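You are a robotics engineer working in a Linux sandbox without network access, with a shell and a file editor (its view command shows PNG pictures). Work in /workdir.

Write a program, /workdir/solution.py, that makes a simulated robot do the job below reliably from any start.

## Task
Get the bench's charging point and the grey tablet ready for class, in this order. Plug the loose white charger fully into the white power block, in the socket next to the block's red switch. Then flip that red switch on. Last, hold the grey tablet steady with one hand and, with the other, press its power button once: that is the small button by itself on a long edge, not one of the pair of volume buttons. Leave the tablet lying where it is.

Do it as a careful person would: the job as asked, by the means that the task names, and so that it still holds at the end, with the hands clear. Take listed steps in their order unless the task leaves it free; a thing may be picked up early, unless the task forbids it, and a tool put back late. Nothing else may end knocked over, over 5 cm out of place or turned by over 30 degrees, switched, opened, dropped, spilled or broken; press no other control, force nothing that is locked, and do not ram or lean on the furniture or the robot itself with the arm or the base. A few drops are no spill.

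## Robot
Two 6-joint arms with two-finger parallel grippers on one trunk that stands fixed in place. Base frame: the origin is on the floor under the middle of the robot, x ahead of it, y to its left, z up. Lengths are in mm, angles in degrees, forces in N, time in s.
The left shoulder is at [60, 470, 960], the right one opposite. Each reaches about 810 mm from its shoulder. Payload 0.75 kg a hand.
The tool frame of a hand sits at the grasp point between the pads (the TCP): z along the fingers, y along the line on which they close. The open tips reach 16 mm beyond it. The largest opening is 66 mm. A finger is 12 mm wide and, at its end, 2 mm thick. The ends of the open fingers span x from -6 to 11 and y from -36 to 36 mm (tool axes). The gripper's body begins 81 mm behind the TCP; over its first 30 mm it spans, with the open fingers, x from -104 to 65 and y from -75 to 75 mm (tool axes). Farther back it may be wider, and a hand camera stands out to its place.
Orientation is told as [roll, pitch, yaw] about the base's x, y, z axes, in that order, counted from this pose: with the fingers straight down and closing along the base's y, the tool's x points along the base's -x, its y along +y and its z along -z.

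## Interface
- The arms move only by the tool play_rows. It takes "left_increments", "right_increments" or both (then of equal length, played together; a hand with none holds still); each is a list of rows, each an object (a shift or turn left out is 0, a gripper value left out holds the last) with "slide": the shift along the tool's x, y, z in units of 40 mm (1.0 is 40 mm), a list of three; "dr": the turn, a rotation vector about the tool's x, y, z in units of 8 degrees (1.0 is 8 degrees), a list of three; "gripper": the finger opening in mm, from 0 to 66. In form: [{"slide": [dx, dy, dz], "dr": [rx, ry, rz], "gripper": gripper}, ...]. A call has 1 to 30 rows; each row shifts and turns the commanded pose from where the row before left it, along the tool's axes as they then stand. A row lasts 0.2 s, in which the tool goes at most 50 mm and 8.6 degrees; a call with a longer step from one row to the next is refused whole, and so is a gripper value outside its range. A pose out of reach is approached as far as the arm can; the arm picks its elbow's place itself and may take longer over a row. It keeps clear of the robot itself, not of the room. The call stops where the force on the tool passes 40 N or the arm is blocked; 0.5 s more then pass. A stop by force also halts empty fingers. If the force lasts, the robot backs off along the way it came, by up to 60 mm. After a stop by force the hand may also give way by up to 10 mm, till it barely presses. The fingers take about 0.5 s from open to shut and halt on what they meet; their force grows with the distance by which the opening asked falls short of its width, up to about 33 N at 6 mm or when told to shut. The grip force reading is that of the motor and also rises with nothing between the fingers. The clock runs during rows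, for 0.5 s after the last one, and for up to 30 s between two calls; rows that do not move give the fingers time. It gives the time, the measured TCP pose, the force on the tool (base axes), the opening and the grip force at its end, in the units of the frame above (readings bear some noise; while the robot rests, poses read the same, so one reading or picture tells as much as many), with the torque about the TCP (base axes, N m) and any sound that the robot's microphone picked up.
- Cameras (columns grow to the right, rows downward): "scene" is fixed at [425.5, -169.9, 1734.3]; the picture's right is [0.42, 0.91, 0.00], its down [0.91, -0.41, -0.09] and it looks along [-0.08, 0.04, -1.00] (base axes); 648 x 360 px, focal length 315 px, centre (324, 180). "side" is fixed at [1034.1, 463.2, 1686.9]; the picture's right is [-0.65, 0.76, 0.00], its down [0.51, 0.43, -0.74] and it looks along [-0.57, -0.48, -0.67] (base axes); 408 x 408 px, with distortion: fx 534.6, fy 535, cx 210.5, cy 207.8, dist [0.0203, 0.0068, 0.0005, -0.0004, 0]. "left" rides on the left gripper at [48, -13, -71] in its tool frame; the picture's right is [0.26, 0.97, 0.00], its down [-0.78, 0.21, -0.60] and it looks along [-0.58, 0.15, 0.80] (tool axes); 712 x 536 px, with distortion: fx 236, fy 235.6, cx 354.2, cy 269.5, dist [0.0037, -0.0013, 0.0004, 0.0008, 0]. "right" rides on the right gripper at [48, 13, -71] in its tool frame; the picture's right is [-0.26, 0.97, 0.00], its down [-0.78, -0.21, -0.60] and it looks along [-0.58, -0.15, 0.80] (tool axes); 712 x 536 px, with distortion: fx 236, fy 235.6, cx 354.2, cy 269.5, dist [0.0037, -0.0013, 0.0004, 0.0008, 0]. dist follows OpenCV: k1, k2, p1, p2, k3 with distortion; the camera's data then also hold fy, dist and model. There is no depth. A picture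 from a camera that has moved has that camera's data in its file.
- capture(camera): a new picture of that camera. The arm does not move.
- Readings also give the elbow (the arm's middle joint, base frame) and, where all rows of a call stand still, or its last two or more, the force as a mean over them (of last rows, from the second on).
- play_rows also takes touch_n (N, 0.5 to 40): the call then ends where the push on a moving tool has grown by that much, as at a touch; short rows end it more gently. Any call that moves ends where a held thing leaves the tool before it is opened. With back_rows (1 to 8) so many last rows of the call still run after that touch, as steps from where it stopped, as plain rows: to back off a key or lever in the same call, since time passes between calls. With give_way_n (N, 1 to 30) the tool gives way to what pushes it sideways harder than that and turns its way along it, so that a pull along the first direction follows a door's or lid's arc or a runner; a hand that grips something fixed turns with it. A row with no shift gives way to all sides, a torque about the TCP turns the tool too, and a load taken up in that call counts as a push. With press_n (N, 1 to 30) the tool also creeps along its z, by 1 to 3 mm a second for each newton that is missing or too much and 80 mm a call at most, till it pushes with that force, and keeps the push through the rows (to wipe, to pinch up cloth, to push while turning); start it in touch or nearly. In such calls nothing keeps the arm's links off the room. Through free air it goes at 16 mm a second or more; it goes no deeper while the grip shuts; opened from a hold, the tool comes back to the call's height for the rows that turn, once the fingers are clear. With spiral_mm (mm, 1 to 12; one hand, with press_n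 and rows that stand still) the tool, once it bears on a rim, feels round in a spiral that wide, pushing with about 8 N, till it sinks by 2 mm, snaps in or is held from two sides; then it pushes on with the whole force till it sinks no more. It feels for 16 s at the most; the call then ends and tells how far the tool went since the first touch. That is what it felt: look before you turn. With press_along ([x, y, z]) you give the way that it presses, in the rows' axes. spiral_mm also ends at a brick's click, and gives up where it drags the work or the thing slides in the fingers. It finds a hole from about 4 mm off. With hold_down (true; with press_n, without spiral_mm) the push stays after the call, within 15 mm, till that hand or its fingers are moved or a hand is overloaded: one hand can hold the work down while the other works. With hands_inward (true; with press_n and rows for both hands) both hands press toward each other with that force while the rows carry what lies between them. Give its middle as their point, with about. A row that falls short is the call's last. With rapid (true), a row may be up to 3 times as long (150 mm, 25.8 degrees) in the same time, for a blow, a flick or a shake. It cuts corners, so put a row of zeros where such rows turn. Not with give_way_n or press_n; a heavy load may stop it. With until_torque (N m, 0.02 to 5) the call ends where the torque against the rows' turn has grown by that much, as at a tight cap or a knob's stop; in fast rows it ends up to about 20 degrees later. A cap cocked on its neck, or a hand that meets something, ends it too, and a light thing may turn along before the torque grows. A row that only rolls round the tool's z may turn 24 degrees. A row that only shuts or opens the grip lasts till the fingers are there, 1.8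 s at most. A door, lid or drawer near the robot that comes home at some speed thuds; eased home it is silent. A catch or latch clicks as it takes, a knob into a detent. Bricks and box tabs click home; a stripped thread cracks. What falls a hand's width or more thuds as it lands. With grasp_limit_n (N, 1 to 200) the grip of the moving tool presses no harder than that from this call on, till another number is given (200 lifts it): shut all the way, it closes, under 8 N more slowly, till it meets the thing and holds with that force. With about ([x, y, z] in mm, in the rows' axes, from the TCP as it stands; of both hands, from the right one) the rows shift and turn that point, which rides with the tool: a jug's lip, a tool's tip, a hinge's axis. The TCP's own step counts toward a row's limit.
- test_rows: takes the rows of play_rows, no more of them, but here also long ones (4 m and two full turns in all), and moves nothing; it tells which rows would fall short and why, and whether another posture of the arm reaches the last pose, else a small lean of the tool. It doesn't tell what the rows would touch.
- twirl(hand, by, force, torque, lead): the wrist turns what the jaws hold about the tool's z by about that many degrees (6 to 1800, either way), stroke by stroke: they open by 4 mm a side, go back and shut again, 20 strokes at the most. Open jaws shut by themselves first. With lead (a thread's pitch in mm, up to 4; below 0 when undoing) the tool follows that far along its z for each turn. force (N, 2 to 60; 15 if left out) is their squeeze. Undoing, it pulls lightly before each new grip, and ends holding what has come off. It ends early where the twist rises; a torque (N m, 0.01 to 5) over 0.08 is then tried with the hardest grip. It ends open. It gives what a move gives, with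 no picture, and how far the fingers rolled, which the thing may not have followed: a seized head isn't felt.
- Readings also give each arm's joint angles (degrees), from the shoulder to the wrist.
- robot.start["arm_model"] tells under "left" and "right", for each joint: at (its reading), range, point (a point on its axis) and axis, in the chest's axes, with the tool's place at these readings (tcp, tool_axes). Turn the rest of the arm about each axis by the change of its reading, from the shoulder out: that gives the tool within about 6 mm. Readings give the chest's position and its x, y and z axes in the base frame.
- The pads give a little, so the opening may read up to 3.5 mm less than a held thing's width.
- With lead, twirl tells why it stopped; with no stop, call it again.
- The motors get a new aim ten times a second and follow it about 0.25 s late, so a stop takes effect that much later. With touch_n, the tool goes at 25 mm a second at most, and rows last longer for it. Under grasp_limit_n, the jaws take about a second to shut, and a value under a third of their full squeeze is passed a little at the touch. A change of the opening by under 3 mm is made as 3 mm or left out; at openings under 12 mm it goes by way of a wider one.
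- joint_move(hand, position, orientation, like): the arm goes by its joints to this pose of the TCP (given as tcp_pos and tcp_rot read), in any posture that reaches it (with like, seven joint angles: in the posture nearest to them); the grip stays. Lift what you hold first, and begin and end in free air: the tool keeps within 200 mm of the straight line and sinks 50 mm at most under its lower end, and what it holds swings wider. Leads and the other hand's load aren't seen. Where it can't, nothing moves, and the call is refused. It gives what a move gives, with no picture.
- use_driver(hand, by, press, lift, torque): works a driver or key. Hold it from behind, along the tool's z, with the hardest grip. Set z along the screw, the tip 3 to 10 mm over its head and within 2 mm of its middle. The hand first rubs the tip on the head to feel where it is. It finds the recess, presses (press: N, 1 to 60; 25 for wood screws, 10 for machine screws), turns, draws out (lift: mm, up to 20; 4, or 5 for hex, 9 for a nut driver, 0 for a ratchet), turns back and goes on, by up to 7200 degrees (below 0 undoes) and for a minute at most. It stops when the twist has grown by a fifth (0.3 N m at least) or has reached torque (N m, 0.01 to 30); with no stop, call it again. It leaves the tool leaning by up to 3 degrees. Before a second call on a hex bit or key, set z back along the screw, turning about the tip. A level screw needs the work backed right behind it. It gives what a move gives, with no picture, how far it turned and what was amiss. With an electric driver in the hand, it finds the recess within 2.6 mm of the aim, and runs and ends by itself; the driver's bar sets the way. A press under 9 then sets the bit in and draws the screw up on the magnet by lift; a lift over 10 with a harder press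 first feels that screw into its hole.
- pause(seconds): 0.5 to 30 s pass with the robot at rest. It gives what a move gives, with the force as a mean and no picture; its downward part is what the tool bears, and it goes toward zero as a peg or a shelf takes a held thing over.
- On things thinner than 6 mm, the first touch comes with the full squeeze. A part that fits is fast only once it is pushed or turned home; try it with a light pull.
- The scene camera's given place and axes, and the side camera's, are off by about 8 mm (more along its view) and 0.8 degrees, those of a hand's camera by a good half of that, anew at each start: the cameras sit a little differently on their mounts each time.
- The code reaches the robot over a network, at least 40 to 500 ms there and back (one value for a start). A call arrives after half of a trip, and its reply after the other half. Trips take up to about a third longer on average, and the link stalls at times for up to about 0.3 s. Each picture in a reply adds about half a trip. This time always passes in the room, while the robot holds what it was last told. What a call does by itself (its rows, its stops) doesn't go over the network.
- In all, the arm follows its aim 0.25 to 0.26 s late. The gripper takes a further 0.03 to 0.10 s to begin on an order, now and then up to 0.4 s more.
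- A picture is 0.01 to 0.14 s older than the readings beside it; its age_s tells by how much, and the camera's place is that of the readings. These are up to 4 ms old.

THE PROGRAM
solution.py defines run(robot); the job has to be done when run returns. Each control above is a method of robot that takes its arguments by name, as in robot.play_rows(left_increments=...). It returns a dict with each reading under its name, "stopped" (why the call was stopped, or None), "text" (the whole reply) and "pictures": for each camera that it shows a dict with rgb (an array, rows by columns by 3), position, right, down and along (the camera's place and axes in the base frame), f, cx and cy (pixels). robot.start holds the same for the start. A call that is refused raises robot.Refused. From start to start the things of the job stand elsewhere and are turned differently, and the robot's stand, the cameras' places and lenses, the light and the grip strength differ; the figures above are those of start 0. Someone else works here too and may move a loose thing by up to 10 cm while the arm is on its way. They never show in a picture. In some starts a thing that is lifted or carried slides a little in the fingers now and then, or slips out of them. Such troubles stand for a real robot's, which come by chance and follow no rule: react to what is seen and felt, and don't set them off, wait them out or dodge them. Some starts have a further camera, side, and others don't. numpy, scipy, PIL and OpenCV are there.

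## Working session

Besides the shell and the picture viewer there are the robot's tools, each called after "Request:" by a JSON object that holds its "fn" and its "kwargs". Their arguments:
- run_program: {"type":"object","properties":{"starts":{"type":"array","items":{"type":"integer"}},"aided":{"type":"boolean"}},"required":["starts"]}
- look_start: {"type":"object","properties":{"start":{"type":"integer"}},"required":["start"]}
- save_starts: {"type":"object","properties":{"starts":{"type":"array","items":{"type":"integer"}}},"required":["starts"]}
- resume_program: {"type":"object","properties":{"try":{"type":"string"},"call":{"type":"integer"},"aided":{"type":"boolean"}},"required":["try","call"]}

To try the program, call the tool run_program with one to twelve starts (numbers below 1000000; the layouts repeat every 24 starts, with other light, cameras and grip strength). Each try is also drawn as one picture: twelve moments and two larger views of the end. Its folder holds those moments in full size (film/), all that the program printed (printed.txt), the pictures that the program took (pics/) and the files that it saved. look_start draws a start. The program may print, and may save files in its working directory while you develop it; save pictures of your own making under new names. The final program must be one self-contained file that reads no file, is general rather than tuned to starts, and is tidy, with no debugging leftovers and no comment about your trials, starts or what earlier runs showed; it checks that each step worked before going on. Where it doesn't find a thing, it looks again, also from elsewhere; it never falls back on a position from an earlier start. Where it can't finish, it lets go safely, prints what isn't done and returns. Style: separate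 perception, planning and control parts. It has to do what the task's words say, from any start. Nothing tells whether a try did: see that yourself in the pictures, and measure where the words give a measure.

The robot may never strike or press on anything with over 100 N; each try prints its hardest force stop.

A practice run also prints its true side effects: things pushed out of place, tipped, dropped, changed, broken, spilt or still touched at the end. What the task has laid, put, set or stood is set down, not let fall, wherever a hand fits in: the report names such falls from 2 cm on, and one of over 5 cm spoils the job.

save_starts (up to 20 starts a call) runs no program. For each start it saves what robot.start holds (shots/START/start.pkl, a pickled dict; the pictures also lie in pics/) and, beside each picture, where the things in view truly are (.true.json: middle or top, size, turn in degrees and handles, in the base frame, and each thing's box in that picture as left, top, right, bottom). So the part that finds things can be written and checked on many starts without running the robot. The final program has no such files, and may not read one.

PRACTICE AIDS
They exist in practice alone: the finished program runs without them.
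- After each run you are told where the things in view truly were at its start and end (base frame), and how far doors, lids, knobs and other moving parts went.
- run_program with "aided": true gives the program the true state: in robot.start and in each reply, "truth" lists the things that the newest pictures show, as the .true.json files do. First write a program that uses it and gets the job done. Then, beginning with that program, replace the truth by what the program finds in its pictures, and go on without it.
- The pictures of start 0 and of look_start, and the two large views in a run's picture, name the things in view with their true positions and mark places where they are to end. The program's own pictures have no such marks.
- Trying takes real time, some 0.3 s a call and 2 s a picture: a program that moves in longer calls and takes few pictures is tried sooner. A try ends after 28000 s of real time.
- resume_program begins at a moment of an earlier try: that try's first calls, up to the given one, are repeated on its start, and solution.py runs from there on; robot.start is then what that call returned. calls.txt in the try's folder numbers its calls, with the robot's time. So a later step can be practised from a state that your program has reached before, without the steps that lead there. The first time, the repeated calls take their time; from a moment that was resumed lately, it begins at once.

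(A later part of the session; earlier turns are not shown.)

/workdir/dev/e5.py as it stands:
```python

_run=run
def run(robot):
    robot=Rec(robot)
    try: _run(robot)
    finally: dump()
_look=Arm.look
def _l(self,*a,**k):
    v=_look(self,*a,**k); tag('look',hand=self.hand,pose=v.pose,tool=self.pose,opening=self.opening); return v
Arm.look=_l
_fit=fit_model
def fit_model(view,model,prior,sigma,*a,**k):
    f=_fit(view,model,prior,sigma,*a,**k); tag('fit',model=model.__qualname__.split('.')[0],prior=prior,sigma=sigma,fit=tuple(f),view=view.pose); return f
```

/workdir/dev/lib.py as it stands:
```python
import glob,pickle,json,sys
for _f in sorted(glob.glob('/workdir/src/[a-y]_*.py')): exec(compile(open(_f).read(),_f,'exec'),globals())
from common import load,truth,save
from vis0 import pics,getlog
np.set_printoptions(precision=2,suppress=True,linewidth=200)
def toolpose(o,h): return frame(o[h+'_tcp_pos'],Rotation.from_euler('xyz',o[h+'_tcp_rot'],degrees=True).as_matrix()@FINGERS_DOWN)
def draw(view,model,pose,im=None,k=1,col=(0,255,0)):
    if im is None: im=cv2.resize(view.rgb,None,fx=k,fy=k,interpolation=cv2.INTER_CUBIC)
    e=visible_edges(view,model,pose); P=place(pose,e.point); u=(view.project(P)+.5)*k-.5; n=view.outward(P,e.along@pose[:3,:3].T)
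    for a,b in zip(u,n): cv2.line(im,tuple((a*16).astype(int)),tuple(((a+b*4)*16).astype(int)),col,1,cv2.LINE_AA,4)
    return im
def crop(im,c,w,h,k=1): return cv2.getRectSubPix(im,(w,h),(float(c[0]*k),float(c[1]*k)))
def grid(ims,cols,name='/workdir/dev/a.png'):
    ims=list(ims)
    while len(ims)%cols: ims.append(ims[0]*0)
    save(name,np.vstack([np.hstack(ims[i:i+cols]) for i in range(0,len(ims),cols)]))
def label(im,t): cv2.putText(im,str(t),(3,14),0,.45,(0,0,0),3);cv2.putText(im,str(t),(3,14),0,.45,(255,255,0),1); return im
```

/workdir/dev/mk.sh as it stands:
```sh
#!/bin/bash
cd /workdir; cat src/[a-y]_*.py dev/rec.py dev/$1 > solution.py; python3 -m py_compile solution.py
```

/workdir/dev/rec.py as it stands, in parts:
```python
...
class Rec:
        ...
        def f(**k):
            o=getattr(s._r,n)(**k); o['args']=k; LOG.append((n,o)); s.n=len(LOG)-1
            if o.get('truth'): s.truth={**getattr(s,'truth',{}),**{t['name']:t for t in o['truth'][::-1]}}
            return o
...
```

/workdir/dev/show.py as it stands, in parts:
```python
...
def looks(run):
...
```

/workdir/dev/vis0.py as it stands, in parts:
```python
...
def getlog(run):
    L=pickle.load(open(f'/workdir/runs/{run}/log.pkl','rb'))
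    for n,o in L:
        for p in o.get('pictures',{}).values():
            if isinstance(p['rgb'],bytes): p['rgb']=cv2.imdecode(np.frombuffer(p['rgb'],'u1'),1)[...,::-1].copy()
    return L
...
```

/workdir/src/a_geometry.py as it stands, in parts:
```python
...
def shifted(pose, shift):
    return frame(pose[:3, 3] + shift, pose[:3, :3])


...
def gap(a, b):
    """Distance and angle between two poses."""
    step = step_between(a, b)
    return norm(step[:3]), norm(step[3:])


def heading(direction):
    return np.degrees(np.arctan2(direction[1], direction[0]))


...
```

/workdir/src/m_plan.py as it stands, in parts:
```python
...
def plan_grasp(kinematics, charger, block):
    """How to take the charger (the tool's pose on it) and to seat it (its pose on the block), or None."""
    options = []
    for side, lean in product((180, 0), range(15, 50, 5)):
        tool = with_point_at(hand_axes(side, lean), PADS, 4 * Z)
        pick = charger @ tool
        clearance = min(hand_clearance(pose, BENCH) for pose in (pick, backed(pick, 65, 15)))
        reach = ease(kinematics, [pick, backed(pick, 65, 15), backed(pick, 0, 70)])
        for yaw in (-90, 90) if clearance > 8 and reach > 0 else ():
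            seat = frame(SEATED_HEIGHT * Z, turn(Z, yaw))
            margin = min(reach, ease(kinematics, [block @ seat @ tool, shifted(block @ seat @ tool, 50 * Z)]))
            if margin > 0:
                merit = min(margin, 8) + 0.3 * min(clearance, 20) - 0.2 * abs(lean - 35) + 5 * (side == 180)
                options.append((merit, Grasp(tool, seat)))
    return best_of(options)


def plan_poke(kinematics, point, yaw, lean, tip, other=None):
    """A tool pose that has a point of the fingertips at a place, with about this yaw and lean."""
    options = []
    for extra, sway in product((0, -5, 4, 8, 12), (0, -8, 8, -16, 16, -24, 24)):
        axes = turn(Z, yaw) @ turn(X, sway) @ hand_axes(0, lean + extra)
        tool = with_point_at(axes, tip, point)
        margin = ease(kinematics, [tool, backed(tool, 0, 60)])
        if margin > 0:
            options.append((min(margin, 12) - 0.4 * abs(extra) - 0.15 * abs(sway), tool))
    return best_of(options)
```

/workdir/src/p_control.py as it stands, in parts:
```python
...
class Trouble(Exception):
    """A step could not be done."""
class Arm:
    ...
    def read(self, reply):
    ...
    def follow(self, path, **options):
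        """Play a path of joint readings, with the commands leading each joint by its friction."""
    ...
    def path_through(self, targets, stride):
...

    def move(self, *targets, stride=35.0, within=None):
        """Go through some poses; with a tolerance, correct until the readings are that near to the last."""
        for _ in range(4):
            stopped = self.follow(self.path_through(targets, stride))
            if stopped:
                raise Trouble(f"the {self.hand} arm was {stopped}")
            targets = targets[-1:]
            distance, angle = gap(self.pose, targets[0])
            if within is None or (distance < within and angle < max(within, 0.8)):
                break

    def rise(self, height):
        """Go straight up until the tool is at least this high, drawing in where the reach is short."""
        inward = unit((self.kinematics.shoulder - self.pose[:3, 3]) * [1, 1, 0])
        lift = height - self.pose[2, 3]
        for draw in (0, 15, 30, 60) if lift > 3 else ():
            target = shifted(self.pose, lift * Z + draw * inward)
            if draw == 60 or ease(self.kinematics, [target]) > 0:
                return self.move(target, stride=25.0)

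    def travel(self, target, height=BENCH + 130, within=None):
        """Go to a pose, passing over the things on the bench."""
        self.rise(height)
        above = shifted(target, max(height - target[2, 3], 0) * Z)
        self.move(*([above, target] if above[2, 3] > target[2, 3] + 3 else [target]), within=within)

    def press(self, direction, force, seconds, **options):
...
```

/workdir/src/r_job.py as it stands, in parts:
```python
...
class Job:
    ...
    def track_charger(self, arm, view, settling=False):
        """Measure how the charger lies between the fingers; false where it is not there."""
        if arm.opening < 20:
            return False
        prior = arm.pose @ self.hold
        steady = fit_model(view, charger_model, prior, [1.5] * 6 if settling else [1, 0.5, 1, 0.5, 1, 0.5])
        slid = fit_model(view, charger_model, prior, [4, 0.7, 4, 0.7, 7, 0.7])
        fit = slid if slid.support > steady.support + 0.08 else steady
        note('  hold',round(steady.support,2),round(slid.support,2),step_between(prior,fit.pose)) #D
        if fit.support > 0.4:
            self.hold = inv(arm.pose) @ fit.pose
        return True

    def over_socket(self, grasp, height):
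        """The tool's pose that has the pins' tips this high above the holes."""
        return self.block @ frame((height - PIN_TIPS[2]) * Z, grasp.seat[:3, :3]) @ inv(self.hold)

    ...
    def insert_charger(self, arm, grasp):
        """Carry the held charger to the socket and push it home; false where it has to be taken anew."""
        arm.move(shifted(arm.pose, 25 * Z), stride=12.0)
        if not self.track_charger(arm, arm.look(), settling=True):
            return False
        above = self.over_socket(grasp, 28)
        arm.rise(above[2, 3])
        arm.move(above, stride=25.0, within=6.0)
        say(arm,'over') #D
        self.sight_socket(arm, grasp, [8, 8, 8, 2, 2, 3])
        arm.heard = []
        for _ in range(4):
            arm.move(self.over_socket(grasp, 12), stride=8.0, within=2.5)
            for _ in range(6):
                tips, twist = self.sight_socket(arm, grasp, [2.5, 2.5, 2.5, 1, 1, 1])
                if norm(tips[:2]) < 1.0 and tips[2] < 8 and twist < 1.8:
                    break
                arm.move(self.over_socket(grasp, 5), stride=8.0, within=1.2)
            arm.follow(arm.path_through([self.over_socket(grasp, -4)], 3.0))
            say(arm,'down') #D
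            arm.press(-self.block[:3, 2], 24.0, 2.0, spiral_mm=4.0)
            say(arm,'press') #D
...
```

View /workdir/dev/a.png

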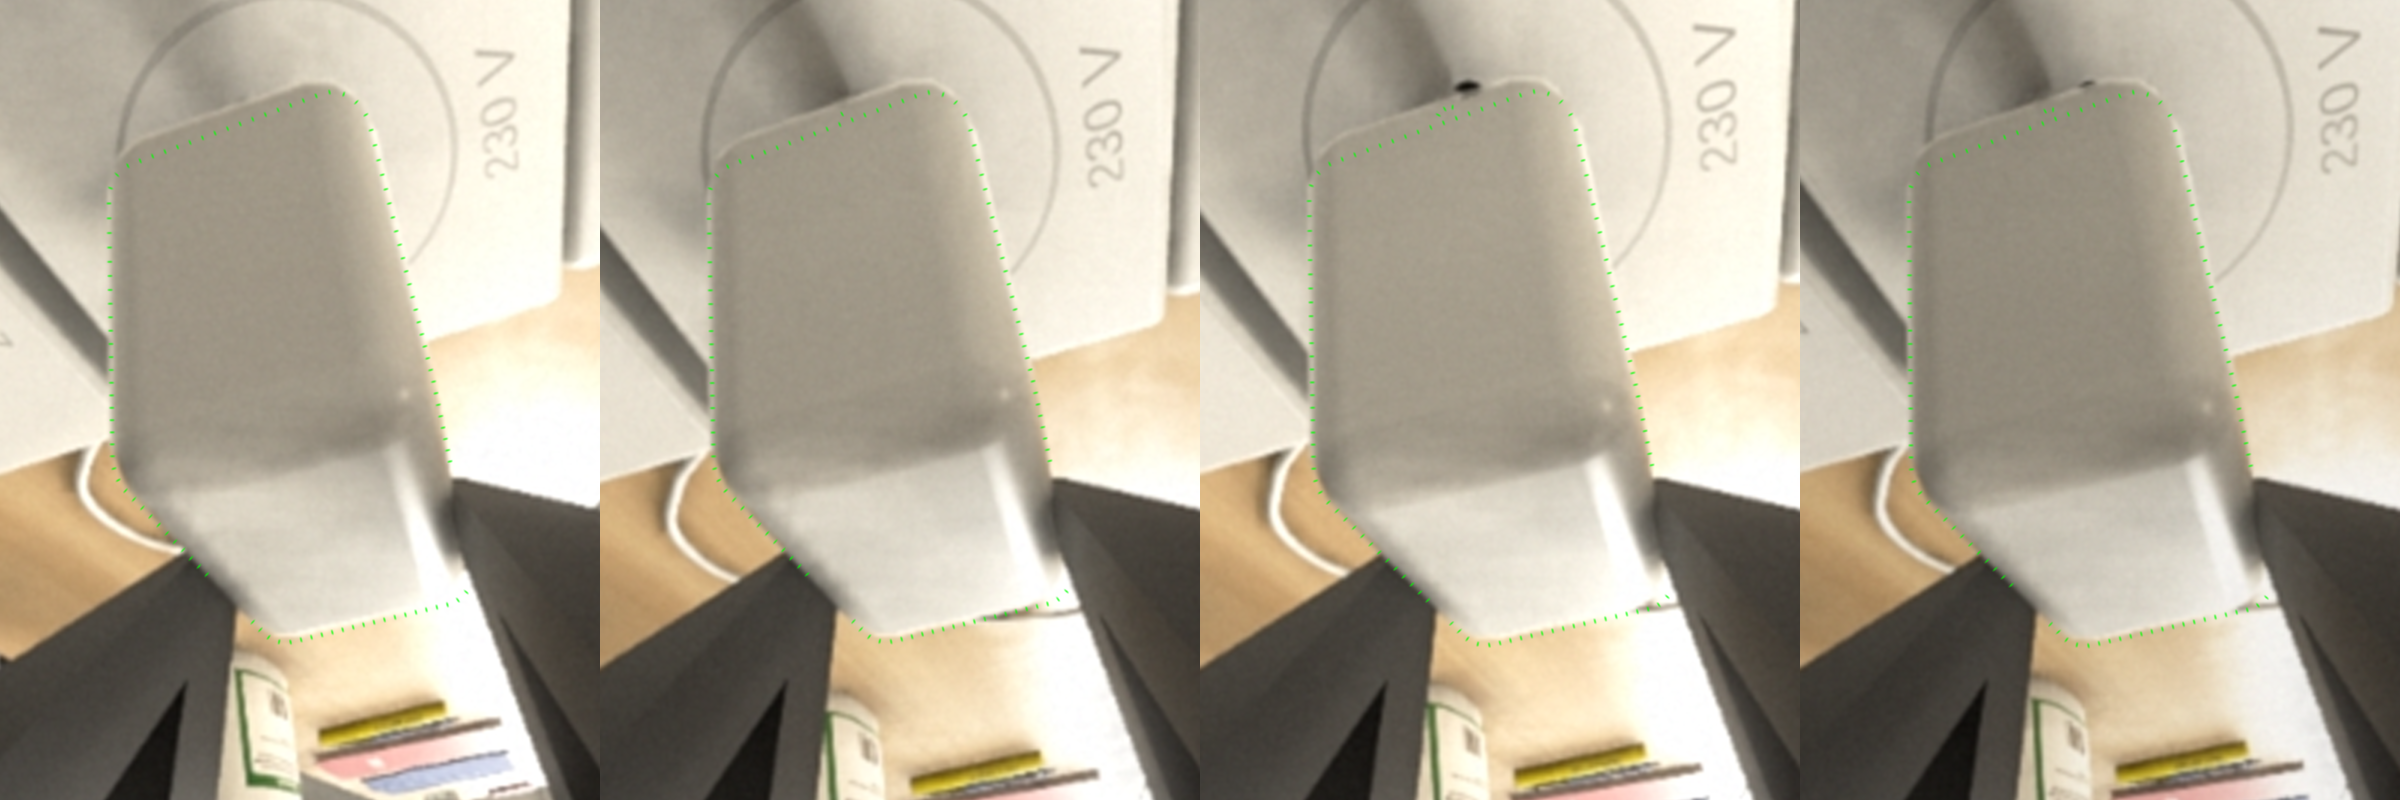

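```bash
cd /workdir; python3 - <<'E'
p='src/p_control.py'; s=open(p).read()
old=s[s.index("    def move(self, *targets"):s.index("    def rise(self")]
new='''    def move(self, *targets, stride=35.0, within=None):
        """Go through some poses; with a tolerance, correct until the readings are that near to the last.

        Gives false where the arm was stopped on its way.
        """
        for _ in range(4):
            if self.follow(self.path_through(targets, stride)):
                return False
            targets = targets[-1:]
            distance, angle = gap(self.pose, targets[0])
            if within is None or (distance < within and angle < max(within, 0.8)):
                break
        return True

    def reach(self, target, **options):
        """Go to a pose through free air, where friction in a stretched arm may still trip a stop."""
        if not any(self.move(target, **options) for _ in range(3)):
            raise Trouble(f"the {self.hand} arm is blocked")

'''
s=s.replace(old,new)
s=s.replace("return self.move(target, stride=25.0)","return self.reach(target, stride=25.0)")
s=s.replace("""        self.move(*([above, target] if above[2, 3] > target[2, 3] + 3 else [target]), within=within)
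""","""        if above[2, 3] > target[2, 3] + 3:
            self.reach(above)
        self.reach(target, within=within)
""")
open(p,'w').write(s)
p='src/r_job.py'; s=open(p).read()
s=s.replace("slid = fit_model(view, charger_model, prior, [4, 0.7, 4, 0.7, 7, 0.7])","slid = fit_model(view, charger_model, shifted(prior, -6 * Z), [8, 0.7, 11, 0.7, 10, 0.7])")
s=s.replace("""        above = self.over_socket(grasp, 28)
        arm.rise(above[2, 3])
        arm.move(above, stride=25.0, within=6.0)""","""        above = self.over_socket(grasp, 38)
        arm.rise(above[2, 3])
        arm.reach(above, stride=25.0, within=8.0)""")
s=s.replace("""            arm.move(self.over_socket(grasp, 12), stride=8.0, within=2.5)
""","""            arm.move(self.over_socket(grasp, 14), stride=8.0, within=3.0)
""")
open(p,'w').write(s)
p='src/m_plan.py'; s=open(p).read()
s=s.replace("PADS, 4 * Z)","PADS, -4 * Z)").replace("lean, tip, other=None)","lean, tip)")
open(p,'w').write(s)
E
dev/mk.sh e5.py
```

```text
(no output)
```

Request:
{"fn": "run_program", "kwargs": {"starts": [0], "aided": true}}

```text
start 0: the program crashed; ended at 259 s after 159 calls; force stops 1, the hardest at 40 N; side effects: none; picture: runs/014_start0/film.png
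truly, at the start (base frame, mm): charger middle [291.0, -62.0, 736.0], turned -65.0 degrees; desk socket middle [627.0, -285.0, 746.0], turned -90.0 degrees; power block switch middle [547.0, -280.0, 748.0], turned to -12.0 degrees (shut -12.0, open 12.0); tablet middle [340.0, 70.0, 710.0], turned 90.0 degrees; grey tablet power button middle [418.0, 2.0, 712.0], slid to -0.0 (shut 0.0, open 0.0); charging plug middle [465.0, 51.0, 708.0], turned 0.0 degrees; charging lead middle [452.0, -59.0, 711.0]
truly, at the end (base frame, mm): charger middle [627.0, -284.0, 771.0], turned -90.0 degrees; desk socket middle [627.0, -285.0, 746.0], turned -90.0 degrees; power block switch middle [547.0, -280.0, 748.0], turned to 12.0 degrees (shut -12.0, open 12.0); tablet middle [358.0, 62.0, 710.0], turned 101.0 degrees; grey tablet power button middle [447.0, 10.0, 712.0], slid to -0.0 (shut 0.0, open 0.0); grey tablet volume down button middle [337.0, -11.0, 712.0], slid to -0.0 (shut 0.0, open 0.0); grey tablet volume up button middle [316.0, -15.0, 712.0], slid to -0.0 (shut 0.0, open 0.0); charging plug middle [476.0, 53.0, 708.0], turned 5.0 degrees; charging lead middle [595.0, -101.0, 714.0]; tablet middle [510.0, 565.0, 710.0], turned 176.0 degrees; spray bottle middle [780.0, 50.0, 840.0], turned 90.0 degrees; spray bottle trigger middle [780.0, 13.0, 930.0], turned to -0.0 degrees (shut 0.0, open 20.0); highlighter middle [721.0, 265.0, 713.0], turned 95.0 degrees
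truly, parts that move: power block switch turns from -12 (shut) to 12 (open) degrees: -12 at the start, -12 to 12 on the way, 12 at the end; grey tablet power button slides from 0 (shut) to 0 (open) mm: -0 at the start, -0 to 0.1 on the way, -0 at the end; spray bottle trigger turns from 0 (shut) to 20 (open) degrees: -0 at the start, -0 to -0 on the way, -0 at the end; grey tablet volume up button slides from 0 (shut) to 0 (open) mm: -0 at the start, -0 to -0 on the way, -0 at the end; grey tablet volume down button slides from 0 (shut) to 0 (open) mm: -0 at the start, -0 to -0 on the way, -0 at the end
Traceback (most recent call last):
  File "solution.py", line 1296, in run
    try: _run(robot)
         ~~~~^^^^^^^
  File "solution.py", line 1262, in run
    job.press_power()
    ~~~~~~~~~~~~~~~^^
  File "solution.py", line 1169, in press_power
    raise Trouble("the power button was not pressed")
<run_path>.Trouble: the power button was not pressed
```

```bash
cd /workdir; cat runs/$(ls runs | tail -1)/notes.txt
```

```text
grasp (np.float64(180.0), np.float64(34.999999999999986)) [282.84 -54.85 744.42] -65.19172437613227 0.8545817414919535 [ 0.   -0.14 -0.21  4.29  0.09  0.62]
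  approach 0.74 129 [-4.47 -1.59  1.14  0.76 -0.02  1.11] [ -3.93  -0.15 -77.18  -0.54  -0.18   1.28]
  approach 0.7 132 [ 0.36  0.86 -0.63 -1.3   0.73 -1.  ] [  1.81   1.9  -24.77   0.36   1.    -1.27]
  approach 0.81 132 [-2.29  0.09  0.11 -0.97  2.16  0.38] [ 1.87 -0.28 -0.95  1.22  2.14 -0.  ]
21 shut t 34.3 [282.9  -54.57 751.02] q [  49.2   38.8  105.4   56.9   35.8 -117.2] F [ 5.9  7.9 -2.7] w 29.1 33.1 
  hold 0.8 0.79 [-0.36  0.93 -0.01 -1.57  2.83  0.4 ]
  hold 0.74 0.72 [ 1.6  -0.68  0.15  0.52 -0.11 -0.6 ]
28 over t 45.7 [ 623.41 -277.05  837.96] q [  8.8  54.1  52.   29.4  70.8 -92.5] F [13.3  1.8 -6.6] w 29.1 33.2 
  hold 0.74 0.73 [-1.16  0.54 -0.14 -0.27  0.15  0.14]
  socket 0.88 128 [ 2.79 -3.96 35.82] [0.91 1.08 0.43]
  hold 0.72 0.71 [-0.31  0.09 -0.02  0.02 -0.14 -0.13]
  socket 0.91 110 [-1.38  0.08 12.27] [-0.56  0.05 -0.5 ]
  hold 0.7 0.67 [-0.03  0.03 -0.04  0.01 -0.03 -0.04]
  socket 0.9 109 [0.8  0.44 3.6 ] [ 0.07 -0.04 -0.04]
39 down t 58.3 [ 622.74 -271.46  801.93] q [  9.5  57.3  52.7  29.9  67.2 -93.6] F [5.1 2.2 5.1] w 29.1 33.0 
40 press t 62.3 [ 622.13 -270.59  785.69] q [  9.2  59.1  52.9  31.6  66.  -95. ] F [-21.4  -3.7   0.2] w 29.1 33.1 ['the right tool went since the first touch: [0.1, 0.2, -10.8]', 'heard: snap', 'stopped in row 10 (right hand): it sank and bears again, or is held from two sides; the commanded pose is now the measured one']
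  hold 0.7 0.69 [-0.21  0.03  0.07  0.12  0.33  0.04]
  socket 0.96 93 [  0.79   4.41 -17.72] [ 0.35  2.19 -0.64]
{'name': 'charger', 'centre': [627.0, -284.0, 771.0], 'size': [44.0, 30.0, 63.0], 'yaw': -90.0, 'tilt': 1, 'foot_top_z': [739.0, 803.0]}
  proud 0.72 0.9 [-4.22  0.48 -2.26  0.91  0.08 -0.06] {'name': 'charger', 'centre': [627.0, -284.0, 771.0], 'size': [44.0, 30.0, 63.0], 'yaw': -90.0, 'tilt': 1, 'foot_top_z': [739.0, 803.0]}
  rocker 0.94 16 [ 2.88 -1.18  0.86  0.   -0.    0.27]
  rocker 0.93 15 [-0.6  -0.08  0.07  0.1   0.06 -0.61]
56 tap10 t 84.6 [ 555.7  -261.96  783.77] q [22.7 40.8 84.7 -3.8 39.7 -1.4] F [ 2.9  1.5 -8.4] w 0.0 25.1 ['heard: click']
  switch 0.94 0.14996010065078735 0.9333333333333333 12.0
  button (0.7, 183, array([-4.08,  4.77, -2.16, -0.18,  1.32,  1.28])) 78.5
  holdfit 0.83 146 [-2.28 -2.46  2.33 -0.36  0.43 -0.19] [ 0.    0.02  0.19 -4.8   1.73 -0.12]
76 touch t 122.0 [390.36 124.37 734.73] q [  35.7   40.   106.4   72.2   26.7 -112.7] F [-12.3   7.9  14. ] w 66.0 0.0 
77 hold[ 3.05 -3.72 -0.67] t 125.8 [392.48 123.11 733.86] q [  35.6   40.3  106.1   73.2   26.7 -113.7] F [-13.   11.7  19.6] w 66.0 0.0 
  near 0.6 143 [ 4.68  1.4  -0.44 -1.54  3.1  -4.73] [0.53 0.7  0.65 0.51 0.53 0.39]
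  near 0.34 99 [-4.55  4.53  0.59 -0.78  0.17  0.2 ] [1.27 1.25 0.85 0.32 0.37 0.47]
  button (0.74, 186, array([-4.56,  5.16, -0.91,  0.03,  0.81,  1.12])) 78.5
  holdfit 0.83 139 [-2.78 -2.83  2.51  0.02  0.25 -0.51] [ 0.   -0.04  0.09 -5.2   1.73 -0.12]
100 touch t 163.2 [398.76 116.91 735.4 ] q [  35.    42.1  101.3   65.5   31.3 -111.8] F [-13.6   9.4  11.7] w 66.0 0.1 
101 hold[ 5.34 -3.63 -0.17] t 167.0 [401.34 115.25 734.49] q [  34.9   42.5  100.8   66.4   31.4 -112.4] F [-12.1   9.7  15.3] w 66.0 0.0 
  near 0.58 141 [ 5.2   1.48 -0.85 -1.97  2.88 -3.41] [0.55 0.77 0.62 0.52 0.55 0.43]
  near 0.4 104 [-5.04  3.66  0.16 -0.5  -0.42  0.97] [0.59 1.34 0.84 0.32 0.35 0.45]
  button (0.74, 184, array([-5.74,  4.82,  0.33,  0.05,  0.43,  0.7 ])) 79.5
  holdfit 0.84 138 [-3.86 -2.27  2.18  0.16  0.28 -0.41] [ 0.   -0.07  0.04 -5.37  1.77 -0.04]
122 touch t 201.9 [401.26 113.36 735.26] q [  34.6   43.6   97.7   60.9   35.4 -110.5] F [-12.1   9.2  13.2] w 66.0 0.0 
123 hold[ 3.39 -2.2  -0.32] t 205.8 [403.45 111.91 734.35] q [  34.5   44.    97.3   61.7   35.3 -111.1] F [-10.9   9.7  18.6] w 66.0 0.1 
  near 0.58 142 [ 5.13  1.09 -1.07 -2.25  2.63 -2.47] [0.43 0.81 0.67 0.49 0.52 0.41]
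  near 0.51 103 [-7.96  3.66 -0.19 -0.44 -0.19  1.12] [0.46 1.31 0.79 0.31 0.32 0.4 ]
  start [ 82.12 -78.35  -5.16] [15.1  3.  -3. ]
137 tap3 t 223.7 [390.67  -9.97 728.4 ] q [ 50.6  52.6  74.2  12.2  39.9 -39.3] F [15.6 15.8 -8.6] w 0.0 25.3 ['stops so far: 1, the hardest at 40 N']
  start [ 79.11 -76.79  -4.48] [-7.  -7.   5.3]
143 tap5 t 231.1 [388.21 -10.86 725.31] q [ 50.9  52.7  74.7  11.9  39.3 -38.8] F [13.2 17.1 -9.5] w 0.0 24.3 ['stops so far: 1, the hardest at 40 N']
  start [ 79.43 -78.04  -3.67] [-11.1 -12.3   2.7]
146 tap8 t 235.7 [389.96 -10.51 725.27] q [ 50.7  52.9  74.4  12.3  39.4 -39.4] F [13.2 18.1 -9.6] w 0.0 25.1 ['stops so far: 1, the hardest at 40 N']
  start [ 78.99 -76.33  -3.01] [ 0.9 -0.2 -4.5]
150 tap11 t 241.6 [388.39  -8.08 726.78] q [ 51.   52.9  73.8  12.   40.1 -39.2] F [ 13.   18.1 -10.9] w 0.0 24.8 ['stops so far: 1, the hardest at 40 N']
  start [ 80.35 -75.97  -3.14] [13.  16.  -9.3]
153 tap14 t 246.9 [387.29 -11.6  723.92] q [ 50.9  52.8  74.6  12.   39.6 -39.2] F [11.7 17.  -9.4] w 0.0 24.9 ['stops so far: 1, the hardest at 40 N']
lit False
```

```bash
cd /workdir; python3 dev/show.py 014_start0; cat > dev/t13.py <<'E'
from show import *
L=getlog(sys.argv[1])
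t0=float(sys.argv[2]); t1=float(sys.argv[3]); ck=0
for n,o in L:
    if 'clock' in o: ck=o['clock']
    if not t0<=ck<=t1 or n=='tag': continue
    if n=='capture':
        t=[x for x in o.get('truth',[]) if x['name']=='tablet' and x['centre'][1]<400]
        print('  cap',list(o['pictures']),t and (t[0]['centre'],t[0]['yaw']))
    elif n=='play_rows':
        h='left' if 'left_increments' in o['args'] else 'right'
        print(o['clock'],h,len(o['args'][h+'_increments']),{k:v for k,v in o['args'].items() if 'incr' not in k and k!='press_along'},o[h+'_tcp_pos'],o[h+'_ft_force'],o.get('heard'),o['stopped'])
E
cd dev; python3 t13.py 014_start0 95 135
```

```text
0 right 66.0 [('bloc', 0.99)]
1 right 66.0 [('char', 0.39), ('char', 0.39), ('char', 0.85), ('char', 0.85)]
2 right 66.0 [('char', 0.74)]
3 right 66.0 [('char', 0.7)]
4 right 66.0 [('char', 0.81)]
5 right 29.1 [('char', 0.8), ('char', 0.79)]
6 right 29.1 [('char', 0.74), ('char', 0.72)]
7 right 29.1 [('char', 0.74), ('char', 0.73), ('bloc', 0.88)]
8 right 29.1 [('char', 0.72), ('char', 0.71), ('bloc', 0.91)]
9 right 29.1 [('char', 0.7), ('char', 0.67), ('bloc', 0.9)]
10 right 29.1 [('char', 0.7), ('char', 0.69), ('bloc', 0.96)]
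11 right 66.0 [('char', 0.72), ('bloc', 0.9)]
12 right 0.0 [('rock', 0.94)]
13 right 0.0 [('rock', 0.93)]
14 right 66.0 [('bloc', 0.9), ('bloc', 0.94), ('rock', 0.15), ('rock', 0.93)]
15 right 66.0 [('tabl', 0.97)]
16 right 66.0 [('tabl', 0.7), ('fing', 0.78)]
17 left 66.0 [('tabl', 0.98)]
18 left 66.0 [('tabl', 0.83)]
19 right 66.0 [('tabl', 0.6)]
20 right 66.0 [('tabl', 0.34)]
21 right 66.0 [('tabl', 0.96)]
22 right 66.0 [('tabl', 0.74), ('fing', 0.95)]
23 left 66.0 [('tabl', 0.96)]
24 left 66.0 [('tabl', 0.83)]
25 right 66.0 [('tabl', 0.58)]
26 right 66.0 [('tabl', 0.4)]
27 right 66.0 [('tabl', 0.96)]
28 right 66.0 [('tabl', 0.74)]
29 left 66.0 [('tabl', 0.95)]
30 left 66.0 [('tabl', 0.84)]
31 right 66.0 [('tabl', 0.58)]
32 right 66.0 [('tabl', 0.51)]
33 right 0.0 []
34 right 0.0 []
35 right 0.0 []
36 right 0.0 []
37 right 0.0 []
38 right 66.0 []
97.6 right 17 {} [332.1, -413.9, 973.4] [12.1, 1.6, 1.0] None None
  cap ['scene'] ([340.0, 70.0, 710.0], 90.0)
  cap ['side'] ([340.0, 70.0, 710.0], 90.0)
103.1 right 15 {} [338.1, 30.0, 850.5] [-9.5, -17.8, -0.5] None None
  cap ['right'] ([340.0, 70.0, 710.0], 90.0)
107.8 right 13 {} [326.8, -60.8, 828.3] [10.5, 12.2, -5.4] None None
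  cap ['right'] ([340.0, 70.0, 710.0], 90.0)
112.7 left 17 {} [323.5, 130.1, 855.0] [-8.5, 9.5, 2.7] None None
  cap ['left'] ([340.0, 70.0, 710.0], 90.0)
116.1 left 7 {} [404.6, 121.1, 777.6] [-6.9, 4.8, 5.8] None None
117.2 left 1 {} [402.5, 122.4, 777.1] [12.4, -9.0, -10.0] None None
118.1 left 1 {} [399.8, 122.8, 781.3] [10.8, -7.6, -10.6] None None
  cap ['left'] ([340.0, 70.0, 710.0], 90.0)
120.4 left 4 {} [397.8, 122.0, 748.4] [-6.8, 7.4, 6.5] None None
122.0 left 4 {} [400.3, 120.1, 738.4] [-12.3, 7.9, 14.0] None None
125.8 left 15 {'press_n': 12.0, 'hold_down': True} [402.5, 119.0, 737.5] [-13.0, 11.7, 19.6] None None
128.1 right 7 {} [414.3, -20.4, 771.9] [-12.9, -15.0, 3.5] None None
129.1 right 1 {} [413.6, -15.1, 775.0] [-3.0, -3.3, -7.1] None None
130.2 right 1 {} [412.6, -12.1, 778.0] [10.5, 11.3, -6.0] None None
131.2 right 1 {} [412.2, -12.6, 779.4] [14.3, 18.9, -6.0] None None
  cap ['right'] ([341.0, 67.0, 713.0], 84.0)
133.3 right 3 {} [410.6, -18.2, 742.9] [-12.3, -13.7, 5.8] None None
134.3 right 1 {} [411.0, -19.9, 737.1] [-11.2, -12.0, 5.0] None None
  cap ['right'] ([341.0, 67.0, 713.0], 83.0)
```

```bash
cd /workdir; python3 dev/show.py 014_start0 16 18 19 20 32 35
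```

```text
(no output)
```

View /workdir/dev/a.png

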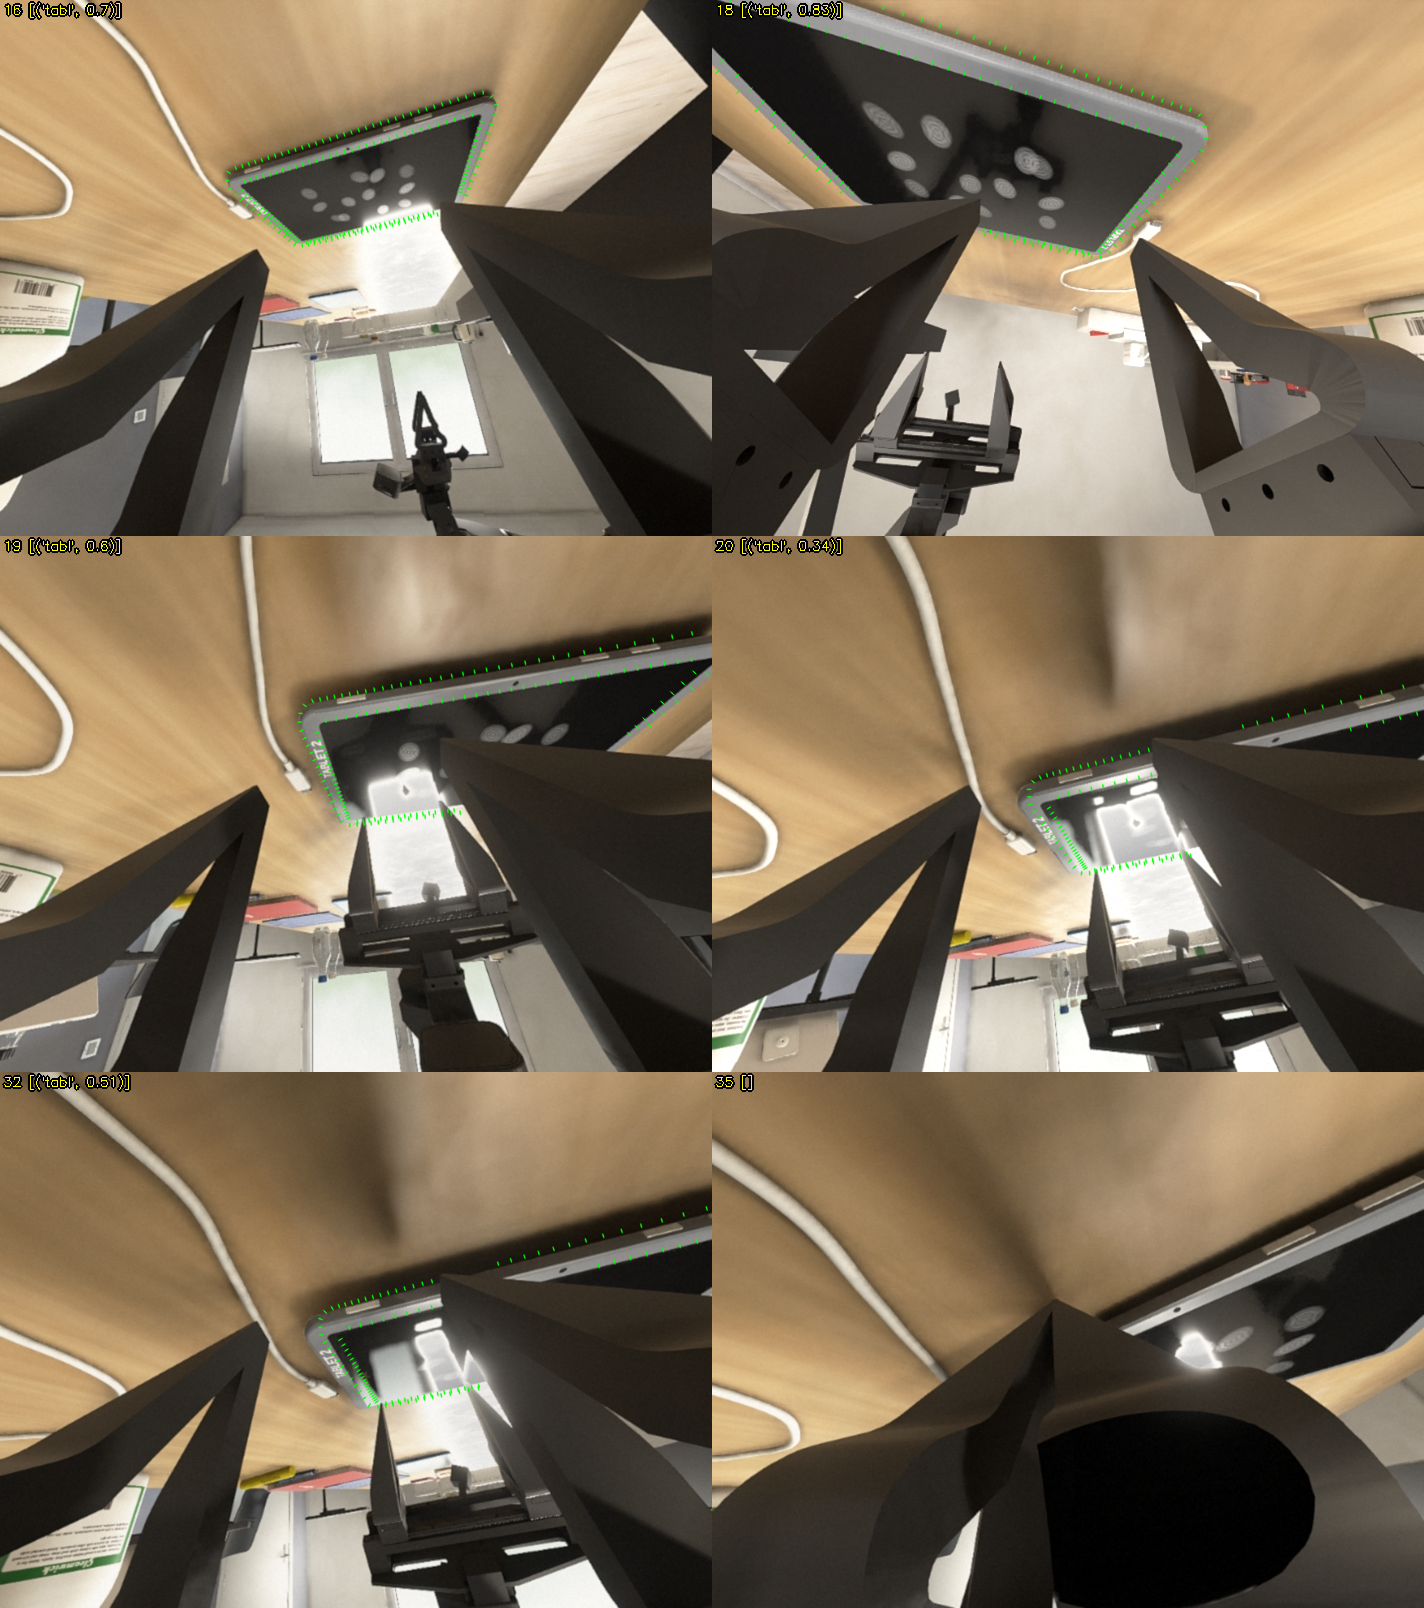

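```bash
cd /workdir/dev; cat > t14.py <<'E'
from show import *
LK=looks(sys.argv[1])
for i,l in enumerate(LK):
    t=[x for x in l['reply'].get('truth',[]) if (x['name']=='tablet' and x['centre'][1]<400) or 'power button' in x['name']]
    if t: print(i,l['hand'],l['tool'][:3,3],[{k:v for k,v in c.items() if k in('centre','yaw','tilt','foot_top_z','size')} for c in t],[ (f['fit'][0][:3,3],round(heading(f['fit'][0][:3,0]),1)) for f in l['fits'] if f['model']=='tablet_model'])
E
python3 t14.py 014_start0 | tail -25; grep -n -i "hold" ../runs/011_start0/notes.txt; grep -n -B8 -A8 hold_down e4.py | head -60
```

```text
14 right [ 595.14 -285.99  837.02] [{'centre': [340.0, 70.0, 710.0], 'size': [138.0, 10.0, 213.0], 'yaw': 90.0, 'tilt': 90, 'foot_top_z': [705.0, 715.0]}] []
15 right [328.66  35.74 852.68] [{'centre': [340.0, 70.0, 710.0], 'size': [138.0, 10.0, 213.0], 'yaw': 90.0, 'tilt': 90, 'foot_top_z': [705.0, 715.0]}, {'centre': [418.0, 2.0, 712.0]}] [(array([329.76,  78.75, 713.85]), np.float64(-1.0))]
16 right [326.31 -54.14 834.59] [{'centre': [340.0, 70.0, 710.0], 'size': [138.0, 10.0, 213.0], 'yaw': 90.0, 'tilt': 90, 'foot_top_z': [705.0, 715.0]}, {'centre': [418.0, 2.0, 712.0]}] [(array([326.72,  82.73, 711.93]), np.float64(0.5))]
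17 left [323.5 130.1 855. ] [{'centre': [340.0, 70.0, 710.0], 'size': [138.0, 10.0, 213.0], 'yaw': 90.0, 'tilt': 90, 'foot_top_z': [705.0, 715.0]}, {'centre': [418.0, 2.0, 712.0]}] [(array([342.63,  60.82, 722.09]), np.float64(4.8))]
18 left [390.58 128.9  776.41] [{'centre': [340.0, 70.0, 710.0], 'size': [138.0, 10.0, 213.0], 'yaw': 90.0, 'tilt': 90, 'foot_top_z': [705.0, 715.0]}, {'centre': [418.0, 2.0, 712.0]}] [(array([339.4 ,  78.67, 715.86]), np.float64(1.2))]
19 right [406.33  -3.66 785.35] [{'centre': [341.0, 67.0, 713.0], 'size': [138.0, 10.0, 213.0], 'yaw': 84.0, 'tilt': 90, 'foot_top_z': [702.0, 723.0]}, {'centre': [411.0, -9.0, 719.0]}] [(array([331.27,  84.86, 712.24]), np.float64(-3.6))]
20 right [405.58 -10.78 742.83] [{'centre': [341.0, 67.0, 713.0], 'size': [138.0, 10.0, 213.0], 'yaw': 83.0, 'tilt': 90, 'foot_top_z': [702.0, 723.0]}, {'centre': [411.0, -10.0, 719.0]}] [(array([327.04,  89.69, 712.94]), np.float64(-3.4))]
21 right [313.87  47.53 867.14] [{'centre': [341.0, 67.0, 710.0], 'size': [138.0, 10.0, 213.0], 'yaw': 83.0, 'tilt': 90, 'foot_top_z': [705.0, 715.0]}, {'centre': [411.0, -10.0, 712.0]}] [(array([330.82,  75.79, 714.42]), np.float64(173.6))]
22 right [315.23 -54.71 840.51] [{'centre': [341.0, 67.0, 710.0], 'size': [138.0, 10.0, 213.0], 'yaw': 83.0, 'tilt': 90, 'foot_top_z': [705.0, 715.0]}, {'centre': [411.0, -10.0, 712.0]}] [(array([326.94,  81.3 , 713.59]), np.float64(-5.3))]
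23 left [333.03 127.67 862.69] [{'centre': [341.0, 67.0, 710.0], 'size': [138.0, 10.0, 213.0], 'yaw': 83.0, 'tilt': 90, 'foot_top_z': [705.0, 715.0]}, {'centre': [411.0, -10.0, 712.0]}] [(array([341.77,  79.25, 712.9 ]), np.float64(174.8))]
24 left [400.09 118.55 774.15] [{'centre': [341.0, 67.0, 710.0], 'size': [138.0, 10.0, 213.0], 'yaw': 83.0, 'tilt': 90, 'foot_top_z': [705.0, 715.0]}, {'centre': [411.0, -10.0, 712.0]}] [(array([340.4 ,  77.27, 716.  ]), np.float64(-5.9))]
25 right [398.37 -16.52 783.98] [{'centre': [342.0, 65.0, 713.0], 'size': [138.0, 10.0, 213.0], 'yaw': 79.0, 'tilt': 90, 'foot_top_z': [702.0, 723.0]}, {'centre': [405.0, -17.0, 719.0]}] [(array([332.22,  82.26, 712.78]), np.float64(-8.4))]
26 right [400.19 -16.66 746.44] [{'centre': [342.0, 65.0, 713.0], 'size': [138.0, 10.0, 213.0], 'yaw': 79.0, 'tilt': 90, 'foot_top_z': [702.0, 723.0]}, {'centre': [405.0, -17.0, 719.0]}] [(array([327.78,  86.63, 713.06]), np.float64(-7.5))]
27 right [317.28  47.35 864.04] [{'centre': [342.0, 65.0, 710.0], 'size': [138.0, 10.0, 213.0], 'yaw': 79.0, 'tilt': 90, 'foot_top_z': [705.0, 715.0]}, {'centre': [406.0, -16.0, 712.0]}] [(array([331.47,  75.21, 713.77]), np.float64(169.9))]
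28 right [306.99 -58.13 840.01] [{'centre': [342.0, 65.0, 710.0], 'size': [138.0, 10.0, 213.0], 'yaw': 79.0, 'tilt': 90, 'foot_top_z': [705.0, 715.0]}, {'centre': [406.0, -16.0, 712.0]}] [(array([326.44,  80.5 , 714.13]), np.float64(-9.3))]
29 left [331.69 127.11 862.31] [{'centre': [342.0, 65.0, 710.0], 'size': [138.0, 10.0, 213.0], 'yaw': 79.0, 'tilt': 90, 'foot_top_z': [705.0, 715.0]}, {'centre': [406.0, -16.0, 712.0]}] [(array([344.63,  78.  , 713.52]), np.float64(170.4))]
30 left [403.81 113.58 776.47] [{'centre': [342.0, 65.0, 710.0], 'size': [138.0, 10.0, 213.0], 'yaw': 79.0, 'tilt': 90, 'foot_top_z': [705.0, 715.0]}, {'centre': [406.0, -16.0, 712.0]}] [(array([340.96,  76.73, 716.01]), np.float64(-10.0))]
31 right [391.71 -20.86 784.01] [{'centre': [342.0, 64.0, 713.0], 'size': [138.0, 10.0, 213.0], 'yaw': 75.0, 'tilt': 90, 'foot_top_z': [702.0, 723.0]}, {'centre': [400.0, -22.0, 719.0]}] [(array([331.63,  80.67, 713.06]), np.float64(-11.8))]
32 right [392.48 -21.97 745.44] [{'centre': [342.0, 64.0, 713.0], 'size': [138.0, 10.0, 213.0], 'yaw': 75.0, 'tilt': 90, 'foot_top_z': [702.0, 723.0]}, {'centre': [400.0, -22.0, 719.0]}] [(array([324.57,  85.87, 713.08]), np.float64(-10.6))]
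33 right [390.67  -9.97 728.4 ] [{'centre': [349.0, 60.0, 710.0], 'size': [138.0, 10.0, 213.0], 'yaw': 85.0, 'tilt': 90, 'foot_top_z': [705.0, 715.0]}] []
34 right [388.21 -10.86 725.31] [{'centre': [355.0, 59.0, 710.0], 'size': [138.0, 10.0, 213.0], 'yaw': 93.0, 'tilt': 90, 'foot_top_z': [705.0, 715.0]}] []
35 right [389.96 -10.51 725.27] [{'centre': [356.0, 60.0, 710.0], 'size': [138.0, 10.0, 213.0], 'yaw': 96.0, 'tilt': 90, 'foot_top_z': [705.0, 715.0]}] []
36 right [388.39  -8.08 726.78] [{'centre': [357.0, 62.0, 710.0], 'size': [138.0, 10.0, 213.0], 'yaw': 99.0, 'tilt': 90, 'foot_top_z': [705.0, 715.0]}] []
37 right [387.29 -11.6  723.92] [{'centre': [358.0, 62.0, 710.0], 'size': [138.0, 10.0, 213.0], 'yaw': 101.0, 'tilt': 90, 'foot_top_z': [705.0, 715.0]}] []
38 right [383.82 -33.9  794.72] [{'centre': [358.0, 62.0, 710.0], 'size': [138.0, 10.0, 213.0], 'yaw': 101.0, 'tilt': 90, 'foot_top_z': [705.0, 715.0]}, {'centre': [447.0, 10.0, 712.0]}] []
12:   hold [ 0.6   0.2   0.8  -1.44  2.53 -0.08]
15:   hold [ 1.71 -0.04  1.07 -2.09  0.29 -0.64]
17:   both 0.74 0.92 109 hold [ 1.14  0.19  1.11 -1.87  1.07 -0.4 ] tips [-1.16 -1.25 17.82] [0.22 1.71 2.32]
19:   both 0.72 0.91 109 hold [ 1.02  0.22  1.05 -1.73  1.32 -0.28] tips [-1.85  0.72 16.45] [0.12 0.14 0.35]
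21:   both 0.66 0.87 108 hold [ 0.97  0.26  0.94 -1.6   1.13 -0.22] tips [0.44 0.29 9.05] [-0.01 -0.39  0.15]
23:   both 0.65 0.94 102 hold [ 0.92  0.23  0.79 -1.44  1.82 -0.26] tips [-4.2   0.46  2.37] [-0.86  0.85  0.09]
46:82 hold t 111.8 [395.18 131.44 731.6 ] q [  33.6   40.9  106.6   76.8   29.6 -119.8] F [-10.2  10.3  15.7] w 66.0 0.0 ['stops so far: 2, the hardest at 40 N']
69-        Tb=see('tab',tablet_model,Tb,[12,12,6,2,2,3],715)
70-        L.calibrate_camera()
71-        L.move(frame(place(Tb,[0,180,200]),hand_axes(-90,20)))
72-        R.move(frame(place(Tb,[70,-130,100]),hand_axes(90,25)))
73-        L.move(frame(place(Tb,[30,60,110]),hand_axes(-90,25)))
74-        tag('ltab'); v=L.look(); f=fit_model(v,tablet_model,Tb,[12,12,8,4,4,3]); TL=L.learn(f,715); note('left',f.support,step_between(Tb,TL),L.offsets.values)
75-        hold=with_point_at(hand_axes(-90,35),[8.4,0,16.8],place(TL,[50,50,0]))
76-        L.move(shifted(hold,[0,0,25]),within=3); L.move(shifted(hold,[0,0,5]),stride=8); say(L,'hover'); L.look()
77:        L.play([{}]*10,press_n=10,hold_down=True,press_along=(L.pose[:3,:3].T@-Z).tolist()); say(L,'hold'); L.look()
78-        ax=hand_axes(90,23); lead=np.array([-1.8,0,16.8])
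79-        def at(d,h): return with_point_at(Tb[:3,:3]@ax,lead,place(Tb,[78.5,-70-d,-4.5+h]))
80-        R.move(at(40,30),within=3); Tb=levelled(see('tab',tablet_model,Tb,[4,4,4,1,1,1]))
81-        R.move(at(25,5),within=2); Tb=levelled(see('tab',tablet_model,Tb,[2,2,2,1,1,1]))
82-        R.move(at(20,0),within=1); say(R,'pre'); Tb=levelled(see('tab',tablet_model,Tb,[2,2,2,1,1,1]))
83-        for d in (10,5,2,-1,-4,-7,-10):
84-            R.move(at(d,0),stride=3); say(R,'d%d '%d+str(place(inv(Tb)@R.pose,lead))); R.look(); note('   ',robot.truth.get('grey tablet power button',{}).get('now'))
85-        R.move(at(25,5),stride=10); say(R,'back'); R.look()
```

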